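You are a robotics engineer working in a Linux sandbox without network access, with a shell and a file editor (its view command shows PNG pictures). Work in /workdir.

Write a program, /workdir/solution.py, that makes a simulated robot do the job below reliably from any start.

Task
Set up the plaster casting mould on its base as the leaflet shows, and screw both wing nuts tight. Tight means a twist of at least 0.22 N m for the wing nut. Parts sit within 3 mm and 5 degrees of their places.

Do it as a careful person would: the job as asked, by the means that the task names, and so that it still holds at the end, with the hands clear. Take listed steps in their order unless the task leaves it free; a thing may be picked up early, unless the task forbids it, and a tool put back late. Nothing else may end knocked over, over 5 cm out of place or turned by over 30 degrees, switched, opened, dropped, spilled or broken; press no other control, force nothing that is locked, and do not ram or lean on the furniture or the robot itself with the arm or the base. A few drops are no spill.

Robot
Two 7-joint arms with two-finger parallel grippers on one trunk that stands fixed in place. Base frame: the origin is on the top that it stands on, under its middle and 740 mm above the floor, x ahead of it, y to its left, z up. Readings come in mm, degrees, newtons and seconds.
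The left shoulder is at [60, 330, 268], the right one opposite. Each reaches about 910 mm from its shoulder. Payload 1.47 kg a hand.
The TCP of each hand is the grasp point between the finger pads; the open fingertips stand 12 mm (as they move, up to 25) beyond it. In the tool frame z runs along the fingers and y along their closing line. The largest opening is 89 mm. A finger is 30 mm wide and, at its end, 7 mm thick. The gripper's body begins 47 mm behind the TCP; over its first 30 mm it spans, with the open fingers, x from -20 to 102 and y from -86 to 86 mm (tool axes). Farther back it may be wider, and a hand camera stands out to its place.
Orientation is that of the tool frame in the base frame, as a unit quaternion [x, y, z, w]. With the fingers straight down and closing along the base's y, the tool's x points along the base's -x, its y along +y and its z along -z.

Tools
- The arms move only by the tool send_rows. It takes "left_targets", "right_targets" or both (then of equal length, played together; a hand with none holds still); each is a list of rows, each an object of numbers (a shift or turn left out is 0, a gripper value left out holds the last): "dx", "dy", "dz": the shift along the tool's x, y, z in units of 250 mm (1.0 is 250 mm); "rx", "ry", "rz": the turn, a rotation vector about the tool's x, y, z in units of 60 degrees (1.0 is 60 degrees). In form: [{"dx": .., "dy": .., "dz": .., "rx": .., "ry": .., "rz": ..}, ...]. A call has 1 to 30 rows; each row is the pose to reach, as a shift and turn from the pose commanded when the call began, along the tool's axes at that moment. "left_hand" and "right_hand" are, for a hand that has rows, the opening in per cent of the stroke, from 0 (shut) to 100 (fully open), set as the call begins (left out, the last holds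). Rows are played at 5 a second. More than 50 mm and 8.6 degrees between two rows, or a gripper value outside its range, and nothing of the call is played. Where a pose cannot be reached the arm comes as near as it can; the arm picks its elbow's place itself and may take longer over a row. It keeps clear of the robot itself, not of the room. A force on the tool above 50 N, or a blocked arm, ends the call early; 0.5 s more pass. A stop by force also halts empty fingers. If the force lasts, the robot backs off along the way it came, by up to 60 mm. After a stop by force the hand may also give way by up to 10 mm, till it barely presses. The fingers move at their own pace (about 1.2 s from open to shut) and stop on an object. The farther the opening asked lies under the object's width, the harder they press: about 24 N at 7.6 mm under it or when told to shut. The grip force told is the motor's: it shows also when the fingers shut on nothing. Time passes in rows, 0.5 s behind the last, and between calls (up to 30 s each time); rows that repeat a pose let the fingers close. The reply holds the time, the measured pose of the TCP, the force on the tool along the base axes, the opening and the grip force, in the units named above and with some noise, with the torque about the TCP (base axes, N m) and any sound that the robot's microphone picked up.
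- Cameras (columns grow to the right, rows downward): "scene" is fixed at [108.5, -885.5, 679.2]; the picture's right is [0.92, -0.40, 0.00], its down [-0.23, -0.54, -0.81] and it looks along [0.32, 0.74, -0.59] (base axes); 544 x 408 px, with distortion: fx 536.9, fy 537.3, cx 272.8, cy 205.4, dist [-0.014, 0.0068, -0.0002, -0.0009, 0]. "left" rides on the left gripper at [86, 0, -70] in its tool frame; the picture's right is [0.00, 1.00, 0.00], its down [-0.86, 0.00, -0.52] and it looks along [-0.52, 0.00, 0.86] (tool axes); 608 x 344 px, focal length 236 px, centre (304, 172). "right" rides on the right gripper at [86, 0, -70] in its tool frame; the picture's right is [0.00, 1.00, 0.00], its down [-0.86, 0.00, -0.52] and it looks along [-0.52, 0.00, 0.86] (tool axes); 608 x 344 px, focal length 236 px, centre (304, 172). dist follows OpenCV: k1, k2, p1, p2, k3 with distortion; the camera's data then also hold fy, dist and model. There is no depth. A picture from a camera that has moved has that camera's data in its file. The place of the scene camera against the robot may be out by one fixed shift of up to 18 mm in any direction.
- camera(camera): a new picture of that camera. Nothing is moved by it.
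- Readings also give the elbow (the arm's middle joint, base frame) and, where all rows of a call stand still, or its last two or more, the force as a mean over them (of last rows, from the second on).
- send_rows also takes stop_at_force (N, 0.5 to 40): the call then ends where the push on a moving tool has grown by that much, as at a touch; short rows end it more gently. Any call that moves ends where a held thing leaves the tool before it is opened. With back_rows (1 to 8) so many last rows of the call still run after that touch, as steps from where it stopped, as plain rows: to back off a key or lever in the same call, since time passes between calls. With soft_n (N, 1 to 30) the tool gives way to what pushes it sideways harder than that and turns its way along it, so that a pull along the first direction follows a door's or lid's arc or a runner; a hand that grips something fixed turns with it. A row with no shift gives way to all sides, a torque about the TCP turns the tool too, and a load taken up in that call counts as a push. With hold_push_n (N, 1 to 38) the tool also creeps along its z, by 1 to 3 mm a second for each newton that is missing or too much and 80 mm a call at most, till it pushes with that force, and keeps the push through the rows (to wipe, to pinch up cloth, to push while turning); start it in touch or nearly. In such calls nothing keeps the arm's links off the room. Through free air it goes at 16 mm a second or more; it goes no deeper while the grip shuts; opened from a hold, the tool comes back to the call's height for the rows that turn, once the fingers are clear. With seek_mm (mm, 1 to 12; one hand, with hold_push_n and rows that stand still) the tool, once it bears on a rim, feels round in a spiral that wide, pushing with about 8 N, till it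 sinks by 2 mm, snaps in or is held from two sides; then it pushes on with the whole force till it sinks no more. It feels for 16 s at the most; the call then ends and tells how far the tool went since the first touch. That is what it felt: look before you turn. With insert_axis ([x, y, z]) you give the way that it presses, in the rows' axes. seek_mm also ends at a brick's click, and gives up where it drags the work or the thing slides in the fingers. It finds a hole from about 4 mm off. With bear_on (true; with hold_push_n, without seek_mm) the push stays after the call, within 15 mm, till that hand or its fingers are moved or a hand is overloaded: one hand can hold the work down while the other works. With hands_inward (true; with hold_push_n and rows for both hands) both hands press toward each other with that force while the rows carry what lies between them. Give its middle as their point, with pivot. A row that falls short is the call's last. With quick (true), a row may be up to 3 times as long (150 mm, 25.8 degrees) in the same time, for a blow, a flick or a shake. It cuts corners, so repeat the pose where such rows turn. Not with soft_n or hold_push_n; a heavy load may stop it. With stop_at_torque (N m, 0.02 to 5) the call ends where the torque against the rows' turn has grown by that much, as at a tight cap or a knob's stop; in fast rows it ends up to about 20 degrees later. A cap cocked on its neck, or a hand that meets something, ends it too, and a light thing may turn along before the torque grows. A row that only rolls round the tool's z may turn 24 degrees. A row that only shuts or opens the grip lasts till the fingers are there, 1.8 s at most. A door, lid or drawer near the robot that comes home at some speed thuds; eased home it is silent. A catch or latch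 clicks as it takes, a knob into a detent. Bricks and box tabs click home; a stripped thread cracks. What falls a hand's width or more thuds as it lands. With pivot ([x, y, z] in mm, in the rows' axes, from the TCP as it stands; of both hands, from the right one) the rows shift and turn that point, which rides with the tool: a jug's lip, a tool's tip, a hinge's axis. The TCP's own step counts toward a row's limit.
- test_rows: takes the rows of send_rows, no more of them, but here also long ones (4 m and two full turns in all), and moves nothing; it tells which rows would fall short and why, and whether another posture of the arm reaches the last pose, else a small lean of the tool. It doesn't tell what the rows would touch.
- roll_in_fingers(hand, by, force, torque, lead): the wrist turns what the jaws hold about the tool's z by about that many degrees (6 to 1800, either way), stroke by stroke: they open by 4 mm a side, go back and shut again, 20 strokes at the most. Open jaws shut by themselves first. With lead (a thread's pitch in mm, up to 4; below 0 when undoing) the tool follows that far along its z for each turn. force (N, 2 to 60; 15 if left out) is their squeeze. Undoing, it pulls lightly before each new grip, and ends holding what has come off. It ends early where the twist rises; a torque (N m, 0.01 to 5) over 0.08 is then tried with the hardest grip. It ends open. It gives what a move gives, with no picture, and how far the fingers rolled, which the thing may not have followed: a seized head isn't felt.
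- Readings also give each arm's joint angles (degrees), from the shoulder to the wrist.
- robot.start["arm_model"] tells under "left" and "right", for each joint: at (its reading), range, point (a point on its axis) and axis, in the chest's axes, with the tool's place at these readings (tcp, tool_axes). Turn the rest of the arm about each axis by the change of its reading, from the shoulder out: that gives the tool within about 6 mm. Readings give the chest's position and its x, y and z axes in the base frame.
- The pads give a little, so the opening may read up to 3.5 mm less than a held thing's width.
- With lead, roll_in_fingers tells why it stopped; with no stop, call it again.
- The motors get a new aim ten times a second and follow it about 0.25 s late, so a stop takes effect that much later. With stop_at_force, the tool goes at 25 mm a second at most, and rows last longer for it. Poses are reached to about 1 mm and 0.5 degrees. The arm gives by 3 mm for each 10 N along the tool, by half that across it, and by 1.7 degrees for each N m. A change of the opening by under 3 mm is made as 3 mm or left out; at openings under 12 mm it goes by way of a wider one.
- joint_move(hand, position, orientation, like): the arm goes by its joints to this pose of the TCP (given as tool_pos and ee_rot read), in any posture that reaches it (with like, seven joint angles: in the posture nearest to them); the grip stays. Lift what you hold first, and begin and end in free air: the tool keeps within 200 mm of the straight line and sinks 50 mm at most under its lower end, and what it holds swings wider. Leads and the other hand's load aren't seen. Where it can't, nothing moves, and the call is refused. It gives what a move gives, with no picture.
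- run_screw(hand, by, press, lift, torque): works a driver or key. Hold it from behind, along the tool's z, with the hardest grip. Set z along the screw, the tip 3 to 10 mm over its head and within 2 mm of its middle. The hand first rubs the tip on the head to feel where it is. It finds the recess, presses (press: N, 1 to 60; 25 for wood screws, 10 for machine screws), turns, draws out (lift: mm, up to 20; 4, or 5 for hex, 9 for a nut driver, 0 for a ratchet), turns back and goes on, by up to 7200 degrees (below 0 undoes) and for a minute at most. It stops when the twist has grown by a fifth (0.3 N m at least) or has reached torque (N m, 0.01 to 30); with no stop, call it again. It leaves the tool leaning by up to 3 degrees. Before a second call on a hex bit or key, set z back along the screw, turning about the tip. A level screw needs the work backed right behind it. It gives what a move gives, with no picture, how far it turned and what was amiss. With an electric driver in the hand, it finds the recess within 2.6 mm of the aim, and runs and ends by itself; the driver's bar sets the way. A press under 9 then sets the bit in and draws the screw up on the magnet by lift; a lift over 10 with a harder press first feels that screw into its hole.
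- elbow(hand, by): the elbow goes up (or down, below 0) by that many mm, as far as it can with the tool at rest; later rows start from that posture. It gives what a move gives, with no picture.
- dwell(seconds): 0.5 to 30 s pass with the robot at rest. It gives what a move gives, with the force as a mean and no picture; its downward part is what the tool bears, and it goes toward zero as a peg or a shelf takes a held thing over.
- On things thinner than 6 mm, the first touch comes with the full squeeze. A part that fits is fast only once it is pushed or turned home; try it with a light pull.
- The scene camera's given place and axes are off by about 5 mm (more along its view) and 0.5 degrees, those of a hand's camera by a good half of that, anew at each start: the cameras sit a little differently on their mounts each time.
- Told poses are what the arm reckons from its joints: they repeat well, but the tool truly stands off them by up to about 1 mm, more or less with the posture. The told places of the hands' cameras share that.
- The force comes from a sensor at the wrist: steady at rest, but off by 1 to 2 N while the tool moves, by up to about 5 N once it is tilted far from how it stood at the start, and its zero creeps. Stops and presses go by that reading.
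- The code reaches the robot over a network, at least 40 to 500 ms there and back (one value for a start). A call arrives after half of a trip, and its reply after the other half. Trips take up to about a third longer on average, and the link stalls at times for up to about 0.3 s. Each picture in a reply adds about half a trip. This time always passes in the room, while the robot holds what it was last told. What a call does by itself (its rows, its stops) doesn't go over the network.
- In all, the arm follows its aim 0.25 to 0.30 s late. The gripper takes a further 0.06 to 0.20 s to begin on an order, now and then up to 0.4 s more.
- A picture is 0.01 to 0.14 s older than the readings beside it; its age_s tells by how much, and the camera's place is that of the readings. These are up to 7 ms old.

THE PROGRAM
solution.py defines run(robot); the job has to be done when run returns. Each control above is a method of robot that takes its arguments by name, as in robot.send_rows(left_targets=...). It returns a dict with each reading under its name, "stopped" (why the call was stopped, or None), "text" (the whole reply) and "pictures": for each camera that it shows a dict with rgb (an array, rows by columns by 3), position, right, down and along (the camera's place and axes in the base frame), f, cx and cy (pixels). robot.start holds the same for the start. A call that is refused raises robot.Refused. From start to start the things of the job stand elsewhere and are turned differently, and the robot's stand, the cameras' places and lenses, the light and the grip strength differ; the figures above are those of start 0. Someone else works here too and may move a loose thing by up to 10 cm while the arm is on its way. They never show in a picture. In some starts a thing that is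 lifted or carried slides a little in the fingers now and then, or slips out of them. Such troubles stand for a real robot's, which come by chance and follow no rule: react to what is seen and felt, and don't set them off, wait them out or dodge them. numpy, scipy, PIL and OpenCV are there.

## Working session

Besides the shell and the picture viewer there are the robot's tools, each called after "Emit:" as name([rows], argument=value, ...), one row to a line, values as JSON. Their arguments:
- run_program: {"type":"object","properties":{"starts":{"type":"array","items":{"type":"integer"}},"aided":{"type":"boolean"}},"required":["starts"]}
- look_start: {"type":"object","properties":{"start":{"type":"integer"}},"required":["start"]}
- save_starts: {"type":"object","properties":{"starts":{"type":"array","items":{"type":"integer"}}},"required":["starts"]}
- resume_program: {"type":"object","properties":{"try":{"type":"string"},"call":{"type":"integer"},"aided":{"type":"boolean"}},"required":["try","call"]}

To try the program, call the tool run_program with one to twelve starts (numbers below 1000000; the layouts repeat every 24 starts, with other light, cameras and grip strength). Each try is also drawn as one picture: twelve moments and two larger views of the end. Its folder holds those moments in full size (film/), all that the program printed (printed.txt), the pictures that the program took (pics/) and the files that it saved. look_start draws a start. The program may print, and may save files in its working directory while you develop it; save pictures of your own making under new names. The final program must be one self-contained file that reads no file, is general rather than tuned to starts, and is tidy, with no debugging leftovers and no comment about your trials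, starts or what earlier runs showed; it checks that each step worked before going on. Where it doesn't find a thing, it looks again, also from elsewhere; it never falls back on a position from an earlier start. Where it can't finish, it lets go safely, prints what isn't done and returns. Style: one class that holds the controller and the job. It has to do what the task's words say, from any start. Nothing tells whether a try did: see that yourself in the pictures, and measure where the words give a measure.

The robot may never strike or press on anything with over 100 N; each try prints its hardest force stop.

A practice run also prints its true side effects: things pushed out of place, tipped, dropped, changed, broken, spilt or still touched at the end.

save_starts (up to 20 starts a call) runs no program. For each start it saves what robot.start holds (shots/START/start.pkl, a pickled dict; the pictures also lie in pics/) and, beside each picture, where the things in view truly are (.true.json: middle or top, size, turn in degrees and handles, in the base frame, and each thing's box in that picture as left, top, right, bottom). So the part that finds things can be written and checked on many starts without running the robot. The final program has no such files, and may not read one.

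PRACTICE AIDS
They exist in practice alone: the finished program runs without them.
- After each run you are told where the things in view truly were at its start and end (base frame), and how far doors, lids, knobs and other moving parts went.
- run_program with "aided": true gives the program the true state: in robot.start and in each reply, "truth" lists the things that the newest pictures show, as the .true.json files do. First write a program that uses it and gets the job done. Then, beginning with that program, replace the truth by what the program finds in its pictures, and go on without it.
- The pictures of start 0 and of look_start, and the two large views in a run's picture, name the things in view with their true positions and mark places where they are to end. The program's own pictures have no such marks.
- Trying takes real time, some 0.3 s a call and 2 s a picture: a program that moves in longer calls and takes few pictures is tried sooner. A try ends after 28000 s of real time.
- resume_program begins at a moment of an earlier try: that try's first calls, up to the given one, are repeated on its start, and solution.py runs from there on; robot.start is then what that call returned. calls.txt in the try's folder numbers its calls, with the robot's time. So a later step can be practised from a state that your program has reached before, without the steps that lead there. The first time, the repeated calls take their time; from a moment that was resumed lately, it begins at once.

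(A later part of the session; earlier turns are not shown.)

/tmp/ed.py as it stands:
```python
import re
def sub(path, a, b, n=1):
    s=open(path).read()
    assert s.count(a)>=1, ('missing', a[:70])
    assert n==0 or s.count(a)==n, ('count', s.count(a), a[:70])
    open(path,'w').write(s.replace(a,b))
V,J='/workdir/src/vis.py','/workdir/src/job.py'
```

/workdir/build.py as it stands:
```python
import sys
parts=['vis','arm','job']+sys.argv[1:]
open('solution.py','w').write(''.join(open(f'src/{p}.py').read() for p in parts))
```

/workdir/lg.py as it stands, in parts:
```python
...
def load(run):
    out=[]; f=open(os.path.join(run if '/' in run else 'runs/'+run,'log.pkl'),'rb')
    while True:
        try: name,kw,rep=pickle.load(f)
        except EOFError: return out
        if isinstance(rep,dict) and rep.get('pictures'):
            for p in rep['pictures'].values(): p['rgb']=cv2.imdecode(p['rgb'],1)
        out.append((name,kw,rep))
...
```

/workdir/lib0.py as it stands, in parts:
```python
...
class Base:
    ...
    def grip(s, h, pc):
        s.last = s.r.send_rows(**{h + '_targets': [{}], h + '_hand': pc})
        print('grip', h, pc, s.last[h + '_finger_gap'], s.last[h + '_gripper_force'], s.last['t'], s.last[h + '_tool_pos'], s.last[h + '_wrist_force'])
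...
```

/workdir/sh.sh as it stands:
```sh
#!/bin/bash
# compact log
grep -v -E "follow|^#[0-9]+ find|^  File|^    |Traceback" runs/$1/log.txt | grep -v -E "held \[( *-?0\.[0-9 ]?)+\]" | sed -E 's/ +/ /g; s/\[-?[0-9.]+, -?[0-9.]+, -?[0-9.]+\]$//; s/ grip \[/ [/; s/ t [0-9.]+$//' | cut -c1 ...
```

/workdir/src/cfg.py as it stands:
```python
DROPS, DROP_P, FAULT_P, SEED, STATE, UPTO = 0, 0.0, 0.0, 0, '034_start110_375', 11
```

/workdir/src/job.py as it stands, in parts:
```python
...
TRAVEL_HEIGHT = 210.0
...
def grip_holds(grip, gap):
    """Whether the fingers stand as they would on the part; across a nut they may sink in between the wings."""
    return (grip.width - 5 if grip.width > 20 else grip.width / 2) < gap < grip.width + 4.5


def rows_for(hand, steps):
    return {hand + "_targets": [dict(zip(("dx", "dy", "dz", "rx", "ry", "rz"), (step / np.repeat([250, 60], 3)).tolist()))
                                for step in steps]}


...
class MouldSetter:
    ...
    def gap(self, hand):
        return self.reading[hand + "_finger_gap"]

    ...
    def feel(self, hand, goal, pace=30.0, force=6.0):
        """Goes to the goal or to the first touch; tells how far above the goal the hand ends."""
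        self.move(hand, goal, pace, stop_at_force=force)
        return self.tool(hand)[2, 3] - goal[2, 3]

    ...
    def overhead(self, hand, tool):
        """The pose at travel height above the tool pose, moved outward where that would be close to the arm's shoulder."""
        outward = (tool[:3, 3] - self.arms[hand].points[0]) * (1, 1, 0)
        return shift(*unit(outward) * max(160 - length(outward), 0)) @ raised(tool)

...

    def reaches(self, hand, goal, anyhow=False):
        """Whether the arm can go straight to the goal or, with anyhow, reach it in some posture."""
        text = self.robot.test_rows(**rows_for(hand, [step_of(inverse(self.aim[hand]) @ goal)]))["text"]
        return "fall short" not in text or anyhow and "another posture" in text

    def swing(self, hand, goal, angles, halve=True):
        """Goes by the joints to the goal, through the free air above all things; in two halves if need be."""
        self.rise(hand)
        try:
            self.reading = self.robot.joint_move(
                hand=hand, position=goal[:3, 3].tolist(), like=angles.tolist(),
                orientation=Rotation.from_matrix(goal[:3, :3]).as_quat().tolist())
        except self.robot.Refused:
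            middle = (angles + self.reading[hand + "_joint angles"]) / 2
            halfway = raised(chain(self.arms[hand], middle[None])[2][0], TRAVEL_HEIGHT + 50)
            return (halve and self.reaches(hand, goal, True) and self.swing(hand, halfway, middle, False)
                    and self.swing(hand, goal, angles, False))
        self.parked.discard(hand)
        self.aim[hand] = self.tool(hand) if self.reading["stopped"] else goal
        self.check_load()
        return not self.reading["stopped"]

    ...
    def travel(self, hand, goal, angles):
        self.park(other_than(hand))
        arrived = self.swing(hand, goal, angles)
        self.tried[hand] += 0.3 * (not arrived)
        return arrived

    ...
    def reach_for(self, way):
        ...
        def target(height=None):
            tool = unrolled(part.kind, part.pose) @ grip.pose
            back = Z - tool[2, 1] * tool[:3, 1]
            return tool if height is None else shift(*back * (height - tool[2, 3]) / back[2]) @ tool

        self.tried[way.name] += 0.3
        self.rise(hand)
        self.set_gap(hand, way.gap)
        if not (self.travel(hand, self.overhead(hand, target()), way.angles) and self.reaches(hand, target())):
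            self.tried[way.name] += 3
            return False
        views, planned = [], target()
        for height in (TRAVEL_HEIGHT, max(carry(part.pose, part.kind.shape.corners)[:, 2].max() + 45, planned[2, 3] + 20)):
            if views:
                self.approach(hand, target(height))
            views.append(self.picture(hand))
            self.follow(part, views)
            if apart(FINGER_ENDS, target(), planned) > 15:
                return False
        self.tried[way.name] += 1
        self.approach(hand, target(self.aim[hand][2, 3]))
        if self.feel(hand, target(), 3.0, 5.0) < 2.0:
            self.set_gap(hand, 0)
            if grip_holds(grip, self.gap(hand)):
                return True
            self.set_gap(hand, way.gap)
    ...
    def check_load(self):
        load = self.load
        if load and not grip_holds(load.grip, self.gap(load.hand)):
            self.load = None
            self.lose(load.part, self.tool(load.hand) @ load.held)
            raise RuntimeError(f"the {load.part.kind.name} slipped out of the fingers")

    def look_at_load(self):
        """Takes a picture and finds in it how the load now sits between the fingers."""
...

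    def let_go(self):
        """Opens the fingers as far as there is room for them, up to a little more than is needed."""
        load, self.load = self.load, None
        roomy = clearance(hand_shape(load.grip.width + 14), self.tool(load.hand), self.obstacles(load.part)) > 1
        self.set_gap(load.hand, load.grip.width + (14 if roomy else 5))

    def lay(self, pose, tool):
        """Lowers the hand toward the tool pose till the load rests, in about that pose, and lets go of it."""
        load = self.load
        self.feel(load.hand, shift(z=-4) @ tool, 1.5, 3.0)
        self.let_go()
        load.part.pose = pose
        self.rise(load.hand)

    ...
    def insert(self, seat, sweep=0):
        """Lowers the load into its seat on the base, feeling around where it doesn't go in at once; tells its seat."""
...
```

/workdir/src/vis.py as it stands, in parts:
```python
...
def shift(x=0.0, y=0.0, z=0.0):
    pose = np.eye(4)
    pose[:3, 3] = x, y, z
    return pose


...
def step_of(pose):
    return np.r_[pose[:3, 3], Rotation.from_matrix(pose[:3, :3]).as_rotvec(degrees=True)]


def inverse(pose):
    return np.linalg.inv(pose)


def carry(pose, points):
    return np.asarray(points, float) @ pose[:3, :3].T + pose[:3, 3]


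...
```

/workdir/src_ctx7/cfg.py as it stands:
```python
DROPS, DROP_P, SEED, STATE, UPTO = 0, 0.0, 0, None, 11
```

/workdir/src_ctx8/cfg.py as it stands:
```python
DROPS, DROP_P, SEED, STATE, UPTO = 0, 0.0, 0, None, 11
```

```bash
cd /workdir; cp -r src src_ctx10; python - <<'E'
exec(open('/tmp/ed.py').read())
sub(J,'''    def reaches(self, hand, goal, anyhow=False):
        """Whether the arm can go straight to the goal or, with anyhow, reach it in some posture."""
        text = self.robot.test_rows(**rows_for(hand, [step_of(inverse(self.aim[hand]) @ goal)]))["text"]
''','''    def reaches(self, hand, *goals, anyhow=False):
        """Whether the arm can go straight from goal to goal or, with anyhow, reach the last in some posture."""
        text = self.robot.test_rows(**rows_for(hand, [step_of(inverse(self.aim[hand]) @ goal) for goal in goals]))["text"]
''')
sub(J,'self.reaches(hand, goal, True) and','self.reaches(hand, goal, anyhow=True) and')
sub(J,'''        if not (self.travel(hand, self.overhead(hand, target()), way.angles) and self.reaches(hand, target())):
            self.tried[way.name] += 3
            return False
        views, planned = [], target()
        for height in (TRAVEL_HEIGHT, max(carry(part.pose, part.kind.shape.corners)[:, 2].max() + 45, planned[2, 3] + 20)):
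''','''        views, planned = [], target()
        hover = max(carry(part.pose, part.kind.shape.corners)[:, 2].max() + 45, planned[2, 3] + 20)
        if not (self.travel(hand, self.overhead(hand, planned), way.angles) and self.reaches(hand, target(hover), planned)):
            self.tried[way.name] += 3
            return False
        for height in (TRAVEL_HEIGHT, hover):
''')
sub(J,'''        load = self.load
        if load and not grip_holds(load.grip, self.gap(load.hand)):
            self.load = None
''','''        load = self.load
        if load and not grip_holds(load.grip, self.gap(load.hand)):
            if self.gap(load.hand) > 1.5:
                load.grip = Record(pose=load.grip.pose, width=self.gap(load.hand) + 1)
                raise RuntimeError(f"the {load.part.kind.name} has twisted in the fingers")
            self.load = None
''')
sub(J,'''    def let_go(self):
        """Opens the fingers as far as there is room for them, up to a little more than is needed."""
        load, self.load = self.load, None
''','''    def let_go(self, load):
        """Opens the fingers as far as there is room for them, up to a little more than is needed."""
        self.load = None
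''')
sub(J,'''        load = self.load
        self.feel(load.hand, shift(z=-4) @ tool, 1.5, 3.0)
        self.let_go()
''','''        load, self.load = self.load, None
        self.feel(load.hand, shift(z=-4) @ tool, 1.5, 3.0)
        self.let_go(load)
''')
sub(J,'''        self.let_go()
        self.confirm''','''        self.let_go(load)
        self.confirm''')
E
python - <<'E'
import sys; sys.path.insert(0,'/workdir')
from lg import *
import glob
# what the gap reads after a real slip-out
for r in sorted(glob.glob('/workdir/runs/0[23]*')):
    try: L=load(r)
    except Exception as e: continue
    n=0
    for name,kw,rep in L[1:]:
        if isinstance(rep,str): continue
        n+=1
        if rep.get('stopped') and 'held' in rep['stopped']:
            h='left' if 'left hand' in rep['stopped'] else 'right'
            print(r.split('/')[-1],n,name,h,rep[h+'_finger_gap'],rep['stopped'][:150])
E
```

```text
027_start103 226 send_rows right 0.0 stopped in row 3 (right hand): the held thing left the tool; the commanded pose is now the measured one
027_start106 188 send_rows right 0.0 stopped in row 5 (right hand): the held thing left the tool; the commanded pose is now the measured one
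028_start103 152 send_rows right 0.0 stopped in row 5 (right hand): the held thing left the tool; the commanded pose is now the measured one
028_start103 288 send_rows right 15.2 stopped in row 2 (right hand): it sank and bears again, or is held from two sides; the commanded pose is now the measured one
028_start103 420 send_rows right 16.0 stopped in row 2 (right hand): it sank and bears again, or is held from two sides; the commanded pose is now the measured one
028_start106 124 send_rows right 0.0 stopped in row 6 (right hand): the held thing left the tool; the commanded pose is now the measured one
028_start111 430 send_rows right 16.1 stopped in row 2 (right hand): it sank and bears again, or is held from two sides; the commanded pose is now the measured one
028_start111 571 joint_move left 0.0 stopped (left hand): the held thing left the tool; the commanded pose is now the measured one
028_start112 200 send_rows right 0.0 stopped in row 4 (right hand): the held thing left the tool; the commanded pose is now the measured one
028_start113 243 joint_move right 0.0 stopped (right hand): the held thing left the tool; the commanded pose is now the measured one
028_start113 293 send_rows right 15.2 stopped in row 2 (right hand): it sank and bears again, or is held from two sides; the commanded pose is now the measured one
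028_start113 425 send_rows right 16.1 stopped in row 2 (right hand): it sank and bears again, or is held from two sides; the commanded pose is now the measured one
028_start124 211 send_rows right 24.0 stopped in row 2 (right hand): it sank and bears again, or is held from two sides; the commanded pose is now the measured one
028_start124 248 send_rows right 16.0 stopped in row 2 (right hand): it sank and bears again, or is held from two sides; the commanded pose is now the measured one
028_start124 405 send_rows right 16.0 stopped in row 2 (right hand): it sank and bears again, or is held from two sides; the commanded pose is now the measured one
028_start126 63 joint_move left 19.1 stopped (left hand): the held thing left the tool; the commanded pose is now the measured one
028_start126 450 send_rows left 0.0 stopped in row 5 (left hand): the held thing left the tool; the commanded pose is now the measured one
031_start111 320 send_rows right 0.0 stopped in row 6 (right hand): the held thing left the tool; the commanded pose is now the measured one
031_start111 434 send_rows right 0.0 stopped in row 5 (right hand): the held thing left the tool; the commanded pose is now the measured one
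031_start111 464 send_rows right 15.6 stopped in row 2 (right hand): it sank and bears again, or is held from two sides; the commanded pose is now the measured one
031_start126 260 send_rows left 16.0 stopped in row 2 (left hand): it sank and bears again, or is held from two sides; the commanded pose is now the measured one
031_start148 433 send_rows right 16.0 stopped in row 2 (right hand): it sank and bears again, or is held from two sides; the commanded pose is now the measured one
031_start153 101 send_rows left 0.0 stopped in row 4 (left hand): the held thing left the tool; the commanded pose is now the measured one
033_start111 377 joint_move right 0.0 stopped (right hand): the held thing left the tool; the commanded pose is now the measured one
033_start111 411 send_rows right 16.1 stopped in row 4 (right hand): it sank and bears again, or is held from two sides; the commanded pose is now the measured one
033_start111 559 send_rows right 15.6 stopped in row 4 (right hand): it sank and bears again, or is held from two sides; the commanded pose is now the measured one
033_start112 47 send_rows left 29.3 stopped in row 4 (left hand): the held thing left the tool; the commanded pose is now the measured one
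033_start112 176 send_rows right 0.0 stopped in row 6 (right hand): the held thing left the tool; the commanded pose is now the measured one
033_start112 292 send_rows left 0.0 stopped in row 5 (left hand): the held thing left the tool; the commanded pose is now the measured one
033_start115 432 send_rows left 15.8 stopped in row 4 (left hand): it sank and bears again, or is held from two sides; the commanded pose is now the measured one
033_start116 242 send_rows right 0.0 stopped in row 5 (right hand): the held thing left the tool; the commanded pose is now the measured one
033_start116 268 send_rows right 0.0 stopped in row 6 (right hand): the held thing left the tool; the commanded pose is now the measured one
033_start126 75 send_rows left 24.6 stopped in row 4 (left hand): the held thing left the tool; the commanded pose is now the measured one
034_start111 242 send_rows left 18.9 stopped in row 3 (left hand): the held thing left the tool; the commanded pose is now the measured one
034_start111 271 send_rows left 26.9 stopped in row 4 (left hand): the held thing left the tool; the commanded pose is now the measured one
034_start111 296 joint_move left 5.3 stopped (left hand): the held thing left the tool; the commanded pose is now the measured one
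034_start111 342 send_rows right 27.6 stopped in row 5 (right hand): the held thing left the tool; the commanded pose is now the measured one
034_start111 561 send_rows right 0.0 stopped in row 2 (right hand): the held thing left the tool; the commanded pose is now the measured one
034_start111 596 send_rows right 16.1 stopped in row 4 (right hand): it sank and bears again, or is held from two sides; the commanded pose is now the measured one
034_start111 770 send_rows left 16.1 stopped in row 4 (left hand): it sank and bears again, or is held from two sides; the commanded pose is now the measured one
034_start112 356 send_rows left 0.0 stopped in row 7 (left hand): the held thing left the tool; the commanded pose is now the measured one
034_start112 543 send_rows right 16.1 stopped in row 4 (right hand): it sank and bears again, or is held from two sides; the commanded pose is now the measured one
034_start114 276 send_rows right 16.1 stopped in row 4 (right hand): it sank and bears again, or is held from two sides; the commanded pose is now the measured one
034_start116 255 send_rows right 0.0 stopped in row 7 (right hand): the held thing left the tool; the commanded pose is now the measured one
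034_start116 426 send_rows right 16.0 stopped in row 4 (right hand): it sank and bears again, or is held from two sides; the commanded pose is now the measured one
034_start117 422 send_rows left 16.0 stopped in row 4 (left hand): it sank and bears again, or is held from two sides; the commanded pose is now the measured one
034_start119 406 send_rows right 15.9 stopped in row 4 (right hand): it sank and bears again, or is held from two sides; the commanded pose is now the measured one
039_start110 59 send_rows right 3.6 stopped in row 19 (right hand): the held thing left the tool; the commanded pose is now the measured one
039_start110 138 send_rows right 16.0 stopped in row 4 (right hand): it sank and bears again, or is held from two sides; the commanded pose is now the measured one
```

```bash
cd /workdir; python - <<'E'
exec(open('/tmp/ed.py').read())
sub(J,'''            if self.gap(load.hand) > 1.5:
                load.grip =''','''            self.reading = self.robot.dwell(seconds=1.5)
            if self.gap(load.hand) > 1.5:
                load.grip =''')
E
echo "DROPS, DROP_P, FAULT_P, SEED, STATE, UPTO = 0, 0.0, 0.0, 0, None, 11" > src/cfg.py; python build.py dev cfg main; python -c "import ast;ast.parse(open('solution.py').read())"
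```

```text
(no output)
```

Emit:
run_program(starts=[110,120,121,122,123,128,129,130], aided=true)

```text
start 110: the program ran to its end; ended at 1221 s after 559 calls; force stops 0; side effects: none; picture: runs/040_start110/film.png
truly, at the start (base frame, mm): mould base middle [294.0, -255.0, 44.0], turned -92.0 degrees; pink bead mould middle [278.0, -50.0, 10.0], turned 6.0 degrees; blue dentil mould middle [163.0, 82.0, 10.0], turned -170.0 degrees; long board middle [417.0, -265.0, 31.0], turned -90.0 degrees; long board middle [457.0, -265.0, 31.0], turned -90.0 degrees; long board middle [497.0, -265.0, 31.0], turned -90.0 degrees; end board middle [280.0, -454.0, 28.0], turned 0.0 degrees; clamp block middle [411.0, -453.0, 27.0], turned 21.0 degrees; end board middle [280.0, -496.0, 28.0], turned 0.0 degrees; clamp block middle [471.0, -523.0, 27.0], turned -129.0 degrees; wing nut middle [90.0, -243.0, 8.0], turned 97.0 degrees; wing nut middle [411.0, -47.0, 8.0], turned 162.0 degrees; dimmer knob middle [320.0, 140.0, 7.0], turned -90.0 degrees; dimmer knob middle [260.0, 140.0, 7.0], turned -90.0 degrees; dimmer knob middle [320.0, 194.0, 7.0], turned -90.0 degrees; mould leaflet middle [624.0, -265.0, 133.0], turned -90.0 degrees
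truly, at the end (base frame, mm): mould base middle [293.0, -254.0, 44.0], turned -92.0 degrees; pink bead mould middle [264.0, -252.0, 28.0], turned -92.0 degrees; blue dentil mould middle [322.0, -255.0, 28.0], turned 88.0 degrees; long board middle [235.0, -251.0, 38.0], turned -92.0 degrees; long board middle [351.0, -256.0, 38.0], turned -92.0 degrees; long board middle [293.0, -253.0, 38.0], turned 88.0 degrees; end board middle [296.0, -183.0, 40.0], turned 178.0 degrees; clamp block middle [290.0, -350.0, 45.0], turned 88.0 degrees; end board middle [291.0, -323.0, 40.0], turned 178.0 degrees; clamp block middle [298.0, -157.0, 45.0], turned -92.0 degrees; wing nut middle [298.0, -142.0, 82.0], turned -136.0 degrees; wing nut middle [289.0, -365.0, 82.0], turned 43.0 degrees; grid frame middle [363.0, 394.0, 4.0], turned -90.0 degrees; cover plate middle [447.0, 387.0, 10.0], turned -90.0 degrees; dimmer knob middle [320.0, 194.0, 7.0], turned -90.0 degrees; dimmer knob middle [260.0, 194.0, 7.0], turned -90.0 degrees
END t 1221.1 real 895 cpu 127 setbacks 0 drops 0 The mould is set up and both wing nuts are tight.

start 120: the program ran to its end; ended at 1222 s after 572 calls; force stops 0; side effects: none; picture: runs/040_start120/film.png
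truly, at the start (base frame, mm): mould base middle [244.0, -127.0, 44.0], turned -79.0 degrees; pink bead mould middle [373.0, 98.0, 10.0], turned 2.0 degrees; long board middle [417.0, -115.0, 31.0], turned -90.0 degrees; long board middle [457.0, -115.0, 31.0], turned -90.0 degrees; long board middle [497.0, -115.0, 31.0], turned -90.0 degrees; end board middle [280.0, -304.0, 28.0], turned 0.0 degrees; clamp block middle [469.0, -309.0, 27.0], turned -38.0 degrees; end board middle [280.0, -346.0, 28.0], turned 0.0 degrees; clamp block middle [443.0, -389.0, 27.0], turned -8.0 degrees; wing nut middle [448.0, 172.0, 8.0], turned 73.0 degrees; wing nut middle [522.0, 135.0, 8.0], turned 73.0 degrees; mould leaflet middle [623.0, -127.0, 133.0], turned -90.0 degrees
truly, at the end (base frame, mm): mould base middle [236.0, -119.0, 44.0], turned -78.0 degrees; pink bead mould middle [208.0, -124.0, 28.0], turned -78.0 degrees; blue dentil mould middle [265.0, -113.0, 28.0], turned 102.0 degrees; long board middle [293.0, -107.0, 38.0], turned 102.0 degrees; long board middle [180.0, -131.0, 38.0], turned -78.0 degrees; long board middle [237.0, -119.0, 38.0], turned -78.0 degrees; end board middle [251.0, -188.0, 40.0], turned 12.0 degrees; clamp block middle [256.0, -214.0, 45.0], turned 102.0 degrees; end board middle [223.0, -49.0, 40.0], turned 12.0 degrees; clamp block middle [217.0, -24.0, 45.0], turned -79.0 degrees; wing nut middle [259.0, -229.0, 82.0], turned 67.0 degrees; wing nut middle [213.0, -9.0, 82.0], turned 120.0 degrees; dimmer knob middle [260.0, 344.0, 7.0], turned -90.0 degrees; dimmer knob middle [260.0, 290.0, 7.0], turned -90.0 degrees; grid frame middle [363.0, 544.0, 4.0], turned -90.0 degrees; cover plate middle [447.0, 537.0, 10.0],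 turned -90.0 degrees
END t 1221.7 real 968 cpu 155 setbacks 1 drops 0 The mould is set up and both wing nuts are tight.

start 121: the program ran to its end; ended at 969 s after 524 calls; force stops 0; side effects: none; picture: runs/040_start121/film.png
truly, at the start (base frame, mm): mould base middle [209.0, -118.0, 44.0], turned 14.0 degrees; pink bead mould middle [404.0, 217.0, 10.0], turned -93.0 degrees; blue dentil mould middle [116.0, 84.0, 10.0], turned -173.0 degrees; long board middle [417.0, -115.0, 31.0], turned -90.0 degrees; long board middle [457.0, -115.0, 31.0], turned -90.0 degrees; long board middle [497.0, -115.0, 31.0], turned -90.0 degrees; end board middle [280.0, -304.0, 28.0], turned 0.0 degrees; clamp block middle [345.0, -404.0, 27.0], turned 148.0 degrees; end board middle [280.0, -346.0, 28.0], turned 0.0 degrees; clamp block middle [520.0, -378.0, 27.0], turned -121.0 degrees; wing nut middle [445.0, 72.0, 8.0], turned -58.0 degrees; wing nut middle [387.0, 34.0, 8.0], turned 163.0 degrees; mould leaflet middle [624.0, -115.0, 133.0], turned -90.0 degrees
truly, at the end (base frame, mm): mould base middle [210.0, -118.0, 44.0], turned 13.0 degrees; pink bead mould middle [203.0, -90.0, 28.0], turned 13.0 degrees; blue dentil mould middle [217.0, -146.0, 28.0], turned 13.0 degrees; long board middle [224.0, -174.0, 38.0], turned 13.0 degrees; long board middle [197.0, -61.0, 38.0], turned 13.0 degrees; long board middle [211.0, -118.0, 38.0], turned 13.0 degrees; end board middle [142.0, -134.0, 40.0], turned 103.0 degrees; clamp block middle [304.0, -95.0, 45.0], turned -167.0 degrees; end board middle [280.0, -102.0, 40.0], turned 103.0 degrees; clamp block middle [116.0, -139.0, 45.0], turned 13.0 degrees; wing nut middle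 [319.0, -92.0, 82.0], turned 30.0 degrees; wing nut middle [101.0, -143.0, 82.0], turned -34.0 degrees; grid frame middle [363.0, 544.0, 4.0], turned -90.0 degrees; cover plate middle [447.0, 537.0, 10.0], turned -90.0 degrees; switch leaflet middle [624.0, 540.0, 133.0], turned -90.0 degrees
END t 968.8 real 766 cpu 119 setbacks 0 drops 0 The mould is set up and both wing nuts are tight.

start 122: the program ran to its end; ended at 1118 s after 527 calls; force stops 0; side effects: none; picture: runs/040_start122/film.png
truly, at the start (base frame, mm): mould base middle [239.0, -112.0, 44.0], turned -88.0 degrees; pink bead mould middle [234.0, 81.0, 10.0], turned -7.0 degrees; blue dentil mould middle [376.0, 188.0, 10.0], turned -27.0 degrees; long board middle [417.0, -115.0, 31.0], turned -90.0 degrees; long board middle [457.0, -115.0, 31.0], turned -90.0 degrees; long board middle [497.0, -115.0, 31.0], turned -90.0 degrees; end board middle [280.0, -304.0, 28.0], turned 0.0 degrees; clamp block middle [407.0, -257.0, 27.0], turned 99.0 degrees; end board middle [280.0, -346.0, 28.0], turned 0.0 degrees; clamp block middle [409.0, -348.0, 27.0], turned -13.0 degrees; wing nut middle [397.0, 90.0, 8.0], turned -115.0 degrees; wing nut middle [480.0, 38.0, 8.0], turned -23.0 degrees; mould leaflet middle [626.0, -124.0, 133.0], turned -90.0 degrees
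truly, at the end (base frame, mm): mould base middle [238.0, -112.0, 44.0], turned -89.0 degrees; pink bead mould middle [209.0, -111.0, 28.0], turned -89.0 degrees; blue dentil mould middle [267.0, -110.0, 28.0], turned -89.0 degrees; long board middle [296.0, -110.0, 38.0], turned 91.0 degrees; long board middle [180.0, -112.0, 38.0], turned 91.0 degrees; long board middle [238.0, -111.0, 38.0], turned -89.0 degrees; end board middle [240.0, -181.0, 40.0], turned 1.0 degrees; clamp block middle [236.0, -15.0, 45.0], turned -89.0 degrees; end board middle [238.0, -40.0, 40.0], turned 1.0 degrees; clamp block middle [239.0, -207.0, 45.0], turned 91.0 degrees; wing nut middle [240.0, -224.0, 82.0], turned 46.0 degrees; wing nut middle [236.0, 0.0, 82.0], turned 105.0 degrees; grid frame middle [363.0, 544.0, 4.0], turned -90.0 degrees; switch leaflet middle [624.0, 540.0, 133.0], turned -90.0 degrees
END t 1117.4 real 848 cpu 114 setbacks 0 drops 0 The mould is set up and both wing nuts are tight.

start 123: the program ran to its end; ended at 1186 s after 529 calls; force stops 0; side effects: none; picture: runs/040_start123/film.png
truly, at the start (base frame, mm): mould base middle [257.0, -120.0, 44.0], turned -175.0 degrees; pink bead mould middle [176.0, 112.0, 10.0], turned 169.0 degrees; blue dentil mould middle [191.0, 204.0, 10.0], turned 175.0 degrees; long board middle [417.0, -115.0, 31.0], turned -90.0 degrees; long board middle [457.0, -115.0, 31.0], turned -90.0 degrees; long board middle [497.0, -115.0, 31.0], turned -90.0 degrees; end board middle [280.0, -304.0, 28.0], turned 0.0 degrees; clamp block middle [222.0, -261.0, 27.0], turned -18.0 degrees; end board middle [280.0, -346.0, 28.0], turned 0.0 degrees; clamp block middle [398.0, -347.0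, 27.0], turned 78.0 degrees; wing nut middle [428.0, 54.0, 8.0], turned -83.0 degrees; wing nut middle [430.0, 189.0, 8.0], turned 146.0 degrees; mould leaflet middle [624.0, -115.0, 133.0], turned -90.0 degrees
truly, at the end (base frame, mm): mould base middle [258.0, -122.0, 44.0], turned -175.0 degrees; pink bead mould middle [255.0, -93.0, 28.0], turned 5.0 degrees; blue dentil mould middle [260.0, -151.0, 28.0], turned -175.0 degrees; long board middle [263.0, -180.0, 38.0], turned -175.0 degrees; long board middle [254.0, -64.0, 38.0], turned 4.0 degrees; long board middle [258.0, -122.0, 38.0], turned 4.0 degrees; end board middle [188.0, -127.0, 40.0], turned 95.0 degrees; clamp block middle [354.0, -114.0, 45.0], turned -176.0 degrees; end board middle [329.0, -116.0, 40.0], turned 94.0 degrees; clamp block middle [161.0, -129.0, 45.0], turned 4.0 degrees; wing nut middle [369.0, -113.0, 82.0], turned 140.0 degrees; wing nut middle [146.0, -130.0, 82.0], turned 85.0 degrees; dimmer knob middle [320.0, 344.0, 7.0], turned -90.0 degrees; dimmer knob middle [260.0, 344.0, 7.0], turned -90.0 degrees; dimmer knob middle [320.0, 290.0, 7.0], turned -90.0 degrees; dimmer knob middle [260.0, 290.0, 7.0], turned -90.0 degrees
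END t 1185.3 real 854 cpu 120 setbacks 0 drops 0 The mould is set up and both wing nuts are tight.

start 128: the program ran to its end; ended at 1115 s after 529 calls; force stops 0; side effects: none; picture: runs/040_start128/film.png
truly, at the start (base frame, mm): mould base middle [273.0, -283.0, 44.0], turned -91.0 degrees; pink bead mould middle [469.0, -56.0, 10.0], turned 107.0 degrees; blue dentil mould middle [224.0, -21.0, 10.0], turned -25.0 degrees; long board middle [417.0, -265.0, 31.0], turned -90.0 degrees; long board middle [457.0, -265.0, 31.0], turned -90.0 degrees; long board middle [497.0, -265.0, 31.0], turned -90.0 degrees; end board middle [280.0, -454.0, 28.0], turned 0.0 degrees; clamp block middle [265.0, -554.0, 27.0], turned -23.0 degrees; end board middle [280.0, -496.0, 28.0], turned 0.0 degrees; clamp block middle [481.0, -499.0, 27.0], turned -140.0 degrees; wing nut middle [298.0, 69.0, 8.0], turned -43.0 degrees; wing nut middle [357.0, 63.0, 8.0], turned -129.0 degrees; mould leaflet middle [624.0, -265.0, 133.0], turned -90.0 degrees
truly, at the end (base frame, mm): mould base middle [272.0, -282.0, 44.0], turned -92.0 degrees; pink bead mould middle [243.0, -280.0, 28.0], turned 88.0 degrees; blue dentil mould middle [302.0, -283.0, 28.0], turned 88.0 degrees; long board middle [272.0, -282.0, 38.0], turned -92.0 degrees; long board middle [330.0, -284.0, 38.0], turned -92.0 degrees; long board middle [214.0, -280.0, 38.0], turned -92.0 degrees; end board middle [275.0, -211.0, 40.0], turned -2.0 degrees; clamp block middle [276.0, -185.0, 45.0], turned -92.0 degrees; end board middle [270.0, -352.0, 40.0], turned -2.0 degrees; clamp block middle [269.0, -379.0, 45.0], turned 88.0 degrees; wing nut middle [268.0, -394.0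, 82.0], turned 164.0 degrees; wing nut middle [276.0, -170.0, 82.0], turned 42.0 degrees; grid frame middle [363.0, 394.0, 4.0], turned -90.0 degrees; cover plate middle [447.0, 387.0, 10.0], turned -90.0 degrees; dimmer knob middle [320.0, 194.0, 7.0], turned -90.0 degrees; dimmer knob middle [260.0, 194.0, 7.0], turned -90.0 degrees
END t 1115.2 real 813 cpu 119 setbacks 0 drops 0 The mould is set up and both wing nuts are tight.

start 129: the program ran to its end; ended at 1065 s after 529 calls; force stops 0; side effects: none; picture: runs/040_start129/film.png
truly, at the start (base frame, mm): mould base middle [219.0, -106.0, 44.0], turned 163.0 degrees; pink bead mould middle [249.0, 72.0, 10.0], turned 8.0 degrees; blue dentil mould middle [187.0, 220.0, 10.0], turned 89.0 degrees; long board middle [417.0, -115.0, 31.0], turned -90.0 degrees; long board middle [457.0, -115.0, 31.0], turned -90.0 degrees; long board middle [497.0, -115.0, 31.0], turned -90.0 degrees; end board middle [280.0, -304.0, 28.0], turned 0.0 degrees; clamp block middle [431.0, -298.0, 27.0], turned -32.0 degrees; end board middle [280.0, -346.0, 28.0], turned 0.0 degrees; clamp block middle [412.0, -388.0, 27.0], turned 159.0 degrees; wing nut middle [427.0, 30.0, 8.0], turned 93.0 degrees; wing nut middle [464.0, 143.0, 8.0], turned -134.0 degrees; mould leaflet middle [618.0, -92.0, 133.0], turned -88.0 degrees
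truly, at the end (base frame, mm): mould base middle [222.0, -105.0, 44.0], turned 162.0 degrees; pink bead mould middle [213.0, -132.0, 28.0], turned -18.0 degrees; blue dentil mould middle [231.0, -77.0, 28.0], turned 162.0 degrees; long board middle [222.0, -104.0, 38.0], turned 162.0 degrees; long board middle [205.0, -160.0, 38.0], turned -18.0 degrees; long board middle [240.0, -49.0, 38.0], turned -18.0 degrees; end board middle [289.0, -125.0, 40.0], turned -108.0 degrees; clamp block middle [131.0, -75.0, 45.0], turned -18.0 degrees; end board middle [156.0, -83.0, 40.0], turned 72.0 degrees; clamp block middle [314.0, -134.0, 45.0], turned 162.0 degrees; wing nut middle [115.0, -71.0, 82.0], turned 177.0 degrees; wing nut middle [328.0, -139.0, 82.0], turned 58.0 degrees; dimmer knob middle [320.0, 344.0, 7.0], turned -90.0 degrees; dimmer knob middle [260.0, 344.0, 7.0], turned -90.0 degrees; dimmer knob middle [320.0, 290.0, 7.0], turned -90.0 degrees; dimmer knob middle [260.0, 290.0, 7.0], turned -90.0 degrees
END t 1064.6 real 805 cpu 119 setbacks 0 drops 0 The mould is set up and both wing nuts are tight.

start 130: the program ran to its end; ended at 1059 s after 543 calls; force stops 0; side effects: none; picture: runs/040_start130/film.png
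truly, at the start (base frame, mm): mould base middle [272.0, -316.0, 44.0], turned -87.0 degrees; pink bead mould middle [360.0, -91.0, 10.0], turned 174.0 degrees; blue dentil mould middle [208.0, -39.0, 10.0], turned -171.0 degrees; long board middle [417.0, -315.0, 31.0], turned -90.0 degrees; long board middle [457.0, -315.0, 31.0], turned -90.0 degrees; long board middle [497.0, -315.0, 31.0], turned -90.0 degrees; end board middle [280.0, -504.0, 28.0], turned 0.0 degrees; clamp block middle [472.0, -588.0, 27.0], turned 24.0 degrees; end board middle [280.0, -546.0, 28.0], turned 0.0 degrees; clamp block middle [417.0, -518.0, 27.0], turned 165.0 degrees; wing nut middle [374.0, 44.0, 8.0], turned 119.0 degrees; wing nut middle [276.0, 38.0, 8.0], turned -122.0 degrees; dimmer knob middle [320.0, 90.0, 7.0], turned -90.0 degrees; mould leaflet middle [624.0, -315.0, 133.0], turned -90.0 degrees; dimmer knob middle [320.0, 144.0, 7.0], turned -90.0 degrees; dimmer knob middle [260.0, 90.0, 7.0], turned -90.0 degrees
truly, at the end (base frame, mm): mould base middle [272.0, -314.0, 44.0], turned -87.0 degrees; pink bead mould middle [244.0, -315.0, 28.0], turned 93.0 degrees; blue dentil mould middle [301.0, -312.0, 28.0], turned 93.0 degrees; long board middle [272.0, -313.0, 38.0], turned -87.0 degrees; long board middle [330.0, -311.0, 38.0], turned -87.0 degrees; long board middle [214.0, -316.0, 38.0], turned -87.0 degrees; end board middle [276.0, -384.0, 40.0], turned -177.0 degrees; clamp block middle [268.0, -218.0, 45.0], turned -87.0 degrees; end board middle [268.0, -243.0, 40.0], turned 3.0 degrees; clamp block middle [278.0, -411.0, 45.0], turned 93.0 degrees; wing nut middle [267.0, -202.0, 82.0], turned 111.0 degrees; wing nut middle [278.0, -426.0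, 82.0], turned -131.0 degrees; grid frame middle [363.0, 344.0, 4.0], turned -90.0 degrees; cover plate middle [447.0, 337.0, 10.0], turned -90.0 degrees; switch leaflet middle [624.0, 340.0, 133.0], turned -90.0 degrees; dimmer knob middle [320.0, 144.0, 7.0], turned -90.0 degrees
END t 1059.1 real 811 cpu 128 setbacks 0 drops 0 The mould is set up and both wing nuts are tight.
```

```bash
cd /workdir; ./sh.sh 040_start120 420
```

```text
TAKE blue mould left [ 0. -0. 25. 0. -0. 180.] gap 69 cost 9.2 #33 | #46 held [ 1.4 0. -0.3 -0. -0.1 0. ] | #50 peck 0.2  | #54 OK[ 0. -0.1 0.6 -0. -0.2 -0.3] q0.68
TAKE pink mould left [ 0. -0. 31. 0. -0. 180.] gap 69 cost 11.6 #54 | #68 held [ 1.7 0. -0.2 0. 0. 0. ] | #72 peck 2.7  | #76 OK[-0.1 -0.6 0.4 0. -0.2 0. ] q0.68
TAKE long board left [-0. 0. 54. 0. -0. 0.] gap 31 cost 6.5 #76 | #95 LOSE long board [ 242.8 -126.3 32.6 101.3] | Setback: the long board slipped out of the fingers |  #96 t=223.8 send_rows ['stopped in row 3 (left hand): the held thing left the tool; the commanded pose is now the measured one'] | #110 FIND base [ 243.8 -125.7 0.5 101.3] tilt0 0.82 [0.82 0.82] | #110 FIND long board [ 243.8 -125.7 13.5 -78.7] tilt0 
TAKE long board right [-0. 0. 54. 0. -0. 0.] gap 31 cost 6.8 #110 | #125 held [-0.1 -0.1 6.2 -0. -0.8 -0. ] | #135 peck -0.4  | #136 firm -1.3  | #139 OK[-0.1 -0.4 1. -0. -0. 0. ] q0.57
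TAKE long board right [-0. 0. 54. 0. -0. 0.] gap 31 cost 5.4 #139 | #153 held [-0.1 -0. 2.2 -0. -0.1 0.2] | #159 peck 3.4  | #160 firm -0.6  | #163 OK[-0.9 0. 0.3 -0. -0.2 0. ] q0.56
TAKE end board right [ 29. -0. 49. 0. -0. 180.] gap 31 cost 9.1 #163 | #181 peck 21.3  | #182 firm 21.3  | #183 wiggle 21.2  | #184 firm 21.2  | #188 peck 41.3  | #194 peck -0.6  | #195 firm -0.7  | #198 OK[-1.6 1. 0.3 -0. -0.1 -0.1] q0.54
TAKE end board right [ 29. -0. 49. 0. -0. 180.] gap 31 cost 8.6 #198 | #216 peck 20.4  | #217 firm -0.1  | #220 OK[ 0.7 1.2 0.3 -0. 0.3 -0.2] q0.50
TAKE clamp right [ 6. 0. 59. 0. -0. 0.] gap 46 cost 5.8 #220 | #238 peck 68.3  | #239 seek 60.0  | #240 firm -0.7  | #243 OK[ 0.2 -0.4 0. 0.2 -0. 0. ] q0.64
TAKE clamp right [ 6. -0. 59. 0. -0. 180.] gap 46 cost 5.6 #243 | #261 peck -0.2  | #264 OK[-0.3 0.3 0.2 0. 0.5 0.1] q0.71
TAKE wing nut right [ 0. 16. 16. -69. -69. -69.] gap 49 cost 10.3 #264 | #278 held [ 0.1 0.1 -0. 0. 0. -1. ]
TAKE wing nut right [ -0. 17. 16. -69. 69. 69.] gap 58 cost 4.8 #284
TAKE wing nut right [ 0. -0. 27. 0. -0. 180.] gap 38 cost 5.7 #303 | #316 held [-0.5 -2.1 -0. -0. -0. -1. ] | #320 peck 8.1  | #321 seek 7.9  |  #322 t=744.4 send_rows ['the right tool went since the first touch: [-1.2, -0.7, -8.5]', 'stopped in row 4 (right hand): it sank and bears again, or  | #322 seek -1.0  | #323 stroke [ 266.8 -236. 104.4 -78.8] [-3.1, 2.4, 4.2] [-0.07, 0.05, 0.04] 15.2 | #328 stroke [ 265.3 -2
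TAKE wing nut left [ -0. 17. 16. -69. 69. 69.] gap 58 cost 6.3 #420 | #437 held [ 0.1 0.3 -0. -0. -0. 1. ]
TAKE wing nut left [-0. 0. 27. 0. -0. 0.] gap 38 cost 5.5 #441
TAKE wing nut left [-0. 0. 27. 0. -0. 0.] gap 38 cost 5.5 #445 | #461 peck 8.3  | #462 seek 6.2  |  #463 t=1022.5 send_rows ['the left tool went since the first touch: [-8.5, 7.3, -0.4]'] | #463 seek -0.7  | #464 stroke [213. -8.1 104.5 159.6] [-2.6, -3.7, 3.6] [0.06, 0.01, 0.02] 15.9 | #469 stroke [212.1 -8.6 102.6 159. ] [-1.8, 2.4, 3.0] [0.15, -0.04, 0.02] 15.2 | #474 stroke [212.4 -9.3 103.2 159.1] [-3.7, 3.6, 2.
```

Emit:
look_start(start=123)

```text
t: 0.0
left_tool_pos: [462.3, -27.1, 317.3]
left_ee_rot: [0.0, 1.0, 0.0, 0.0]
left_wrist_force: [0.0, 0.0, 0.0]
left_wrist_torque: [0.0, 0.0, 0.0]
left_finger_gap: 88.7
left_gripper_force: 0.1
left_joint angles: [34.9, 11.9, 7.7, 87.7, -1.6, 80.5, -137.3]
left_elbow: [146.8, 260.9, 543.9]
right_tool_pos: [330.5, -495.3, 312.2]
right_ee_rot: [0.001, 1.0, 0.0, 0.0]
right_wrist_force: [0.0, 0.0, 0.0]
right_wrist_torque: [0.0, 0.0, 0.0]
right_finger_gap: 88.7
right_gripper_force: 0.1
right_joint angles: [-58.4, -34.4, 20.2, 131.9, 11.4, 81.0, 136.8]
right_elbow: [10.0, -213.8, 538.0]
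chest position: [0.1, 0.0, 268.1]
chest axes: [[1.0, -0.0002, 0.0], [0.0002, 1.0, 0.0], [0.0, 0.0, 1.0]]
pictures: runs/041_start123/pics/000_scene.png, runs/041_start123/pics/000_right.png, runs/041_start123/pics/000_left.png
```

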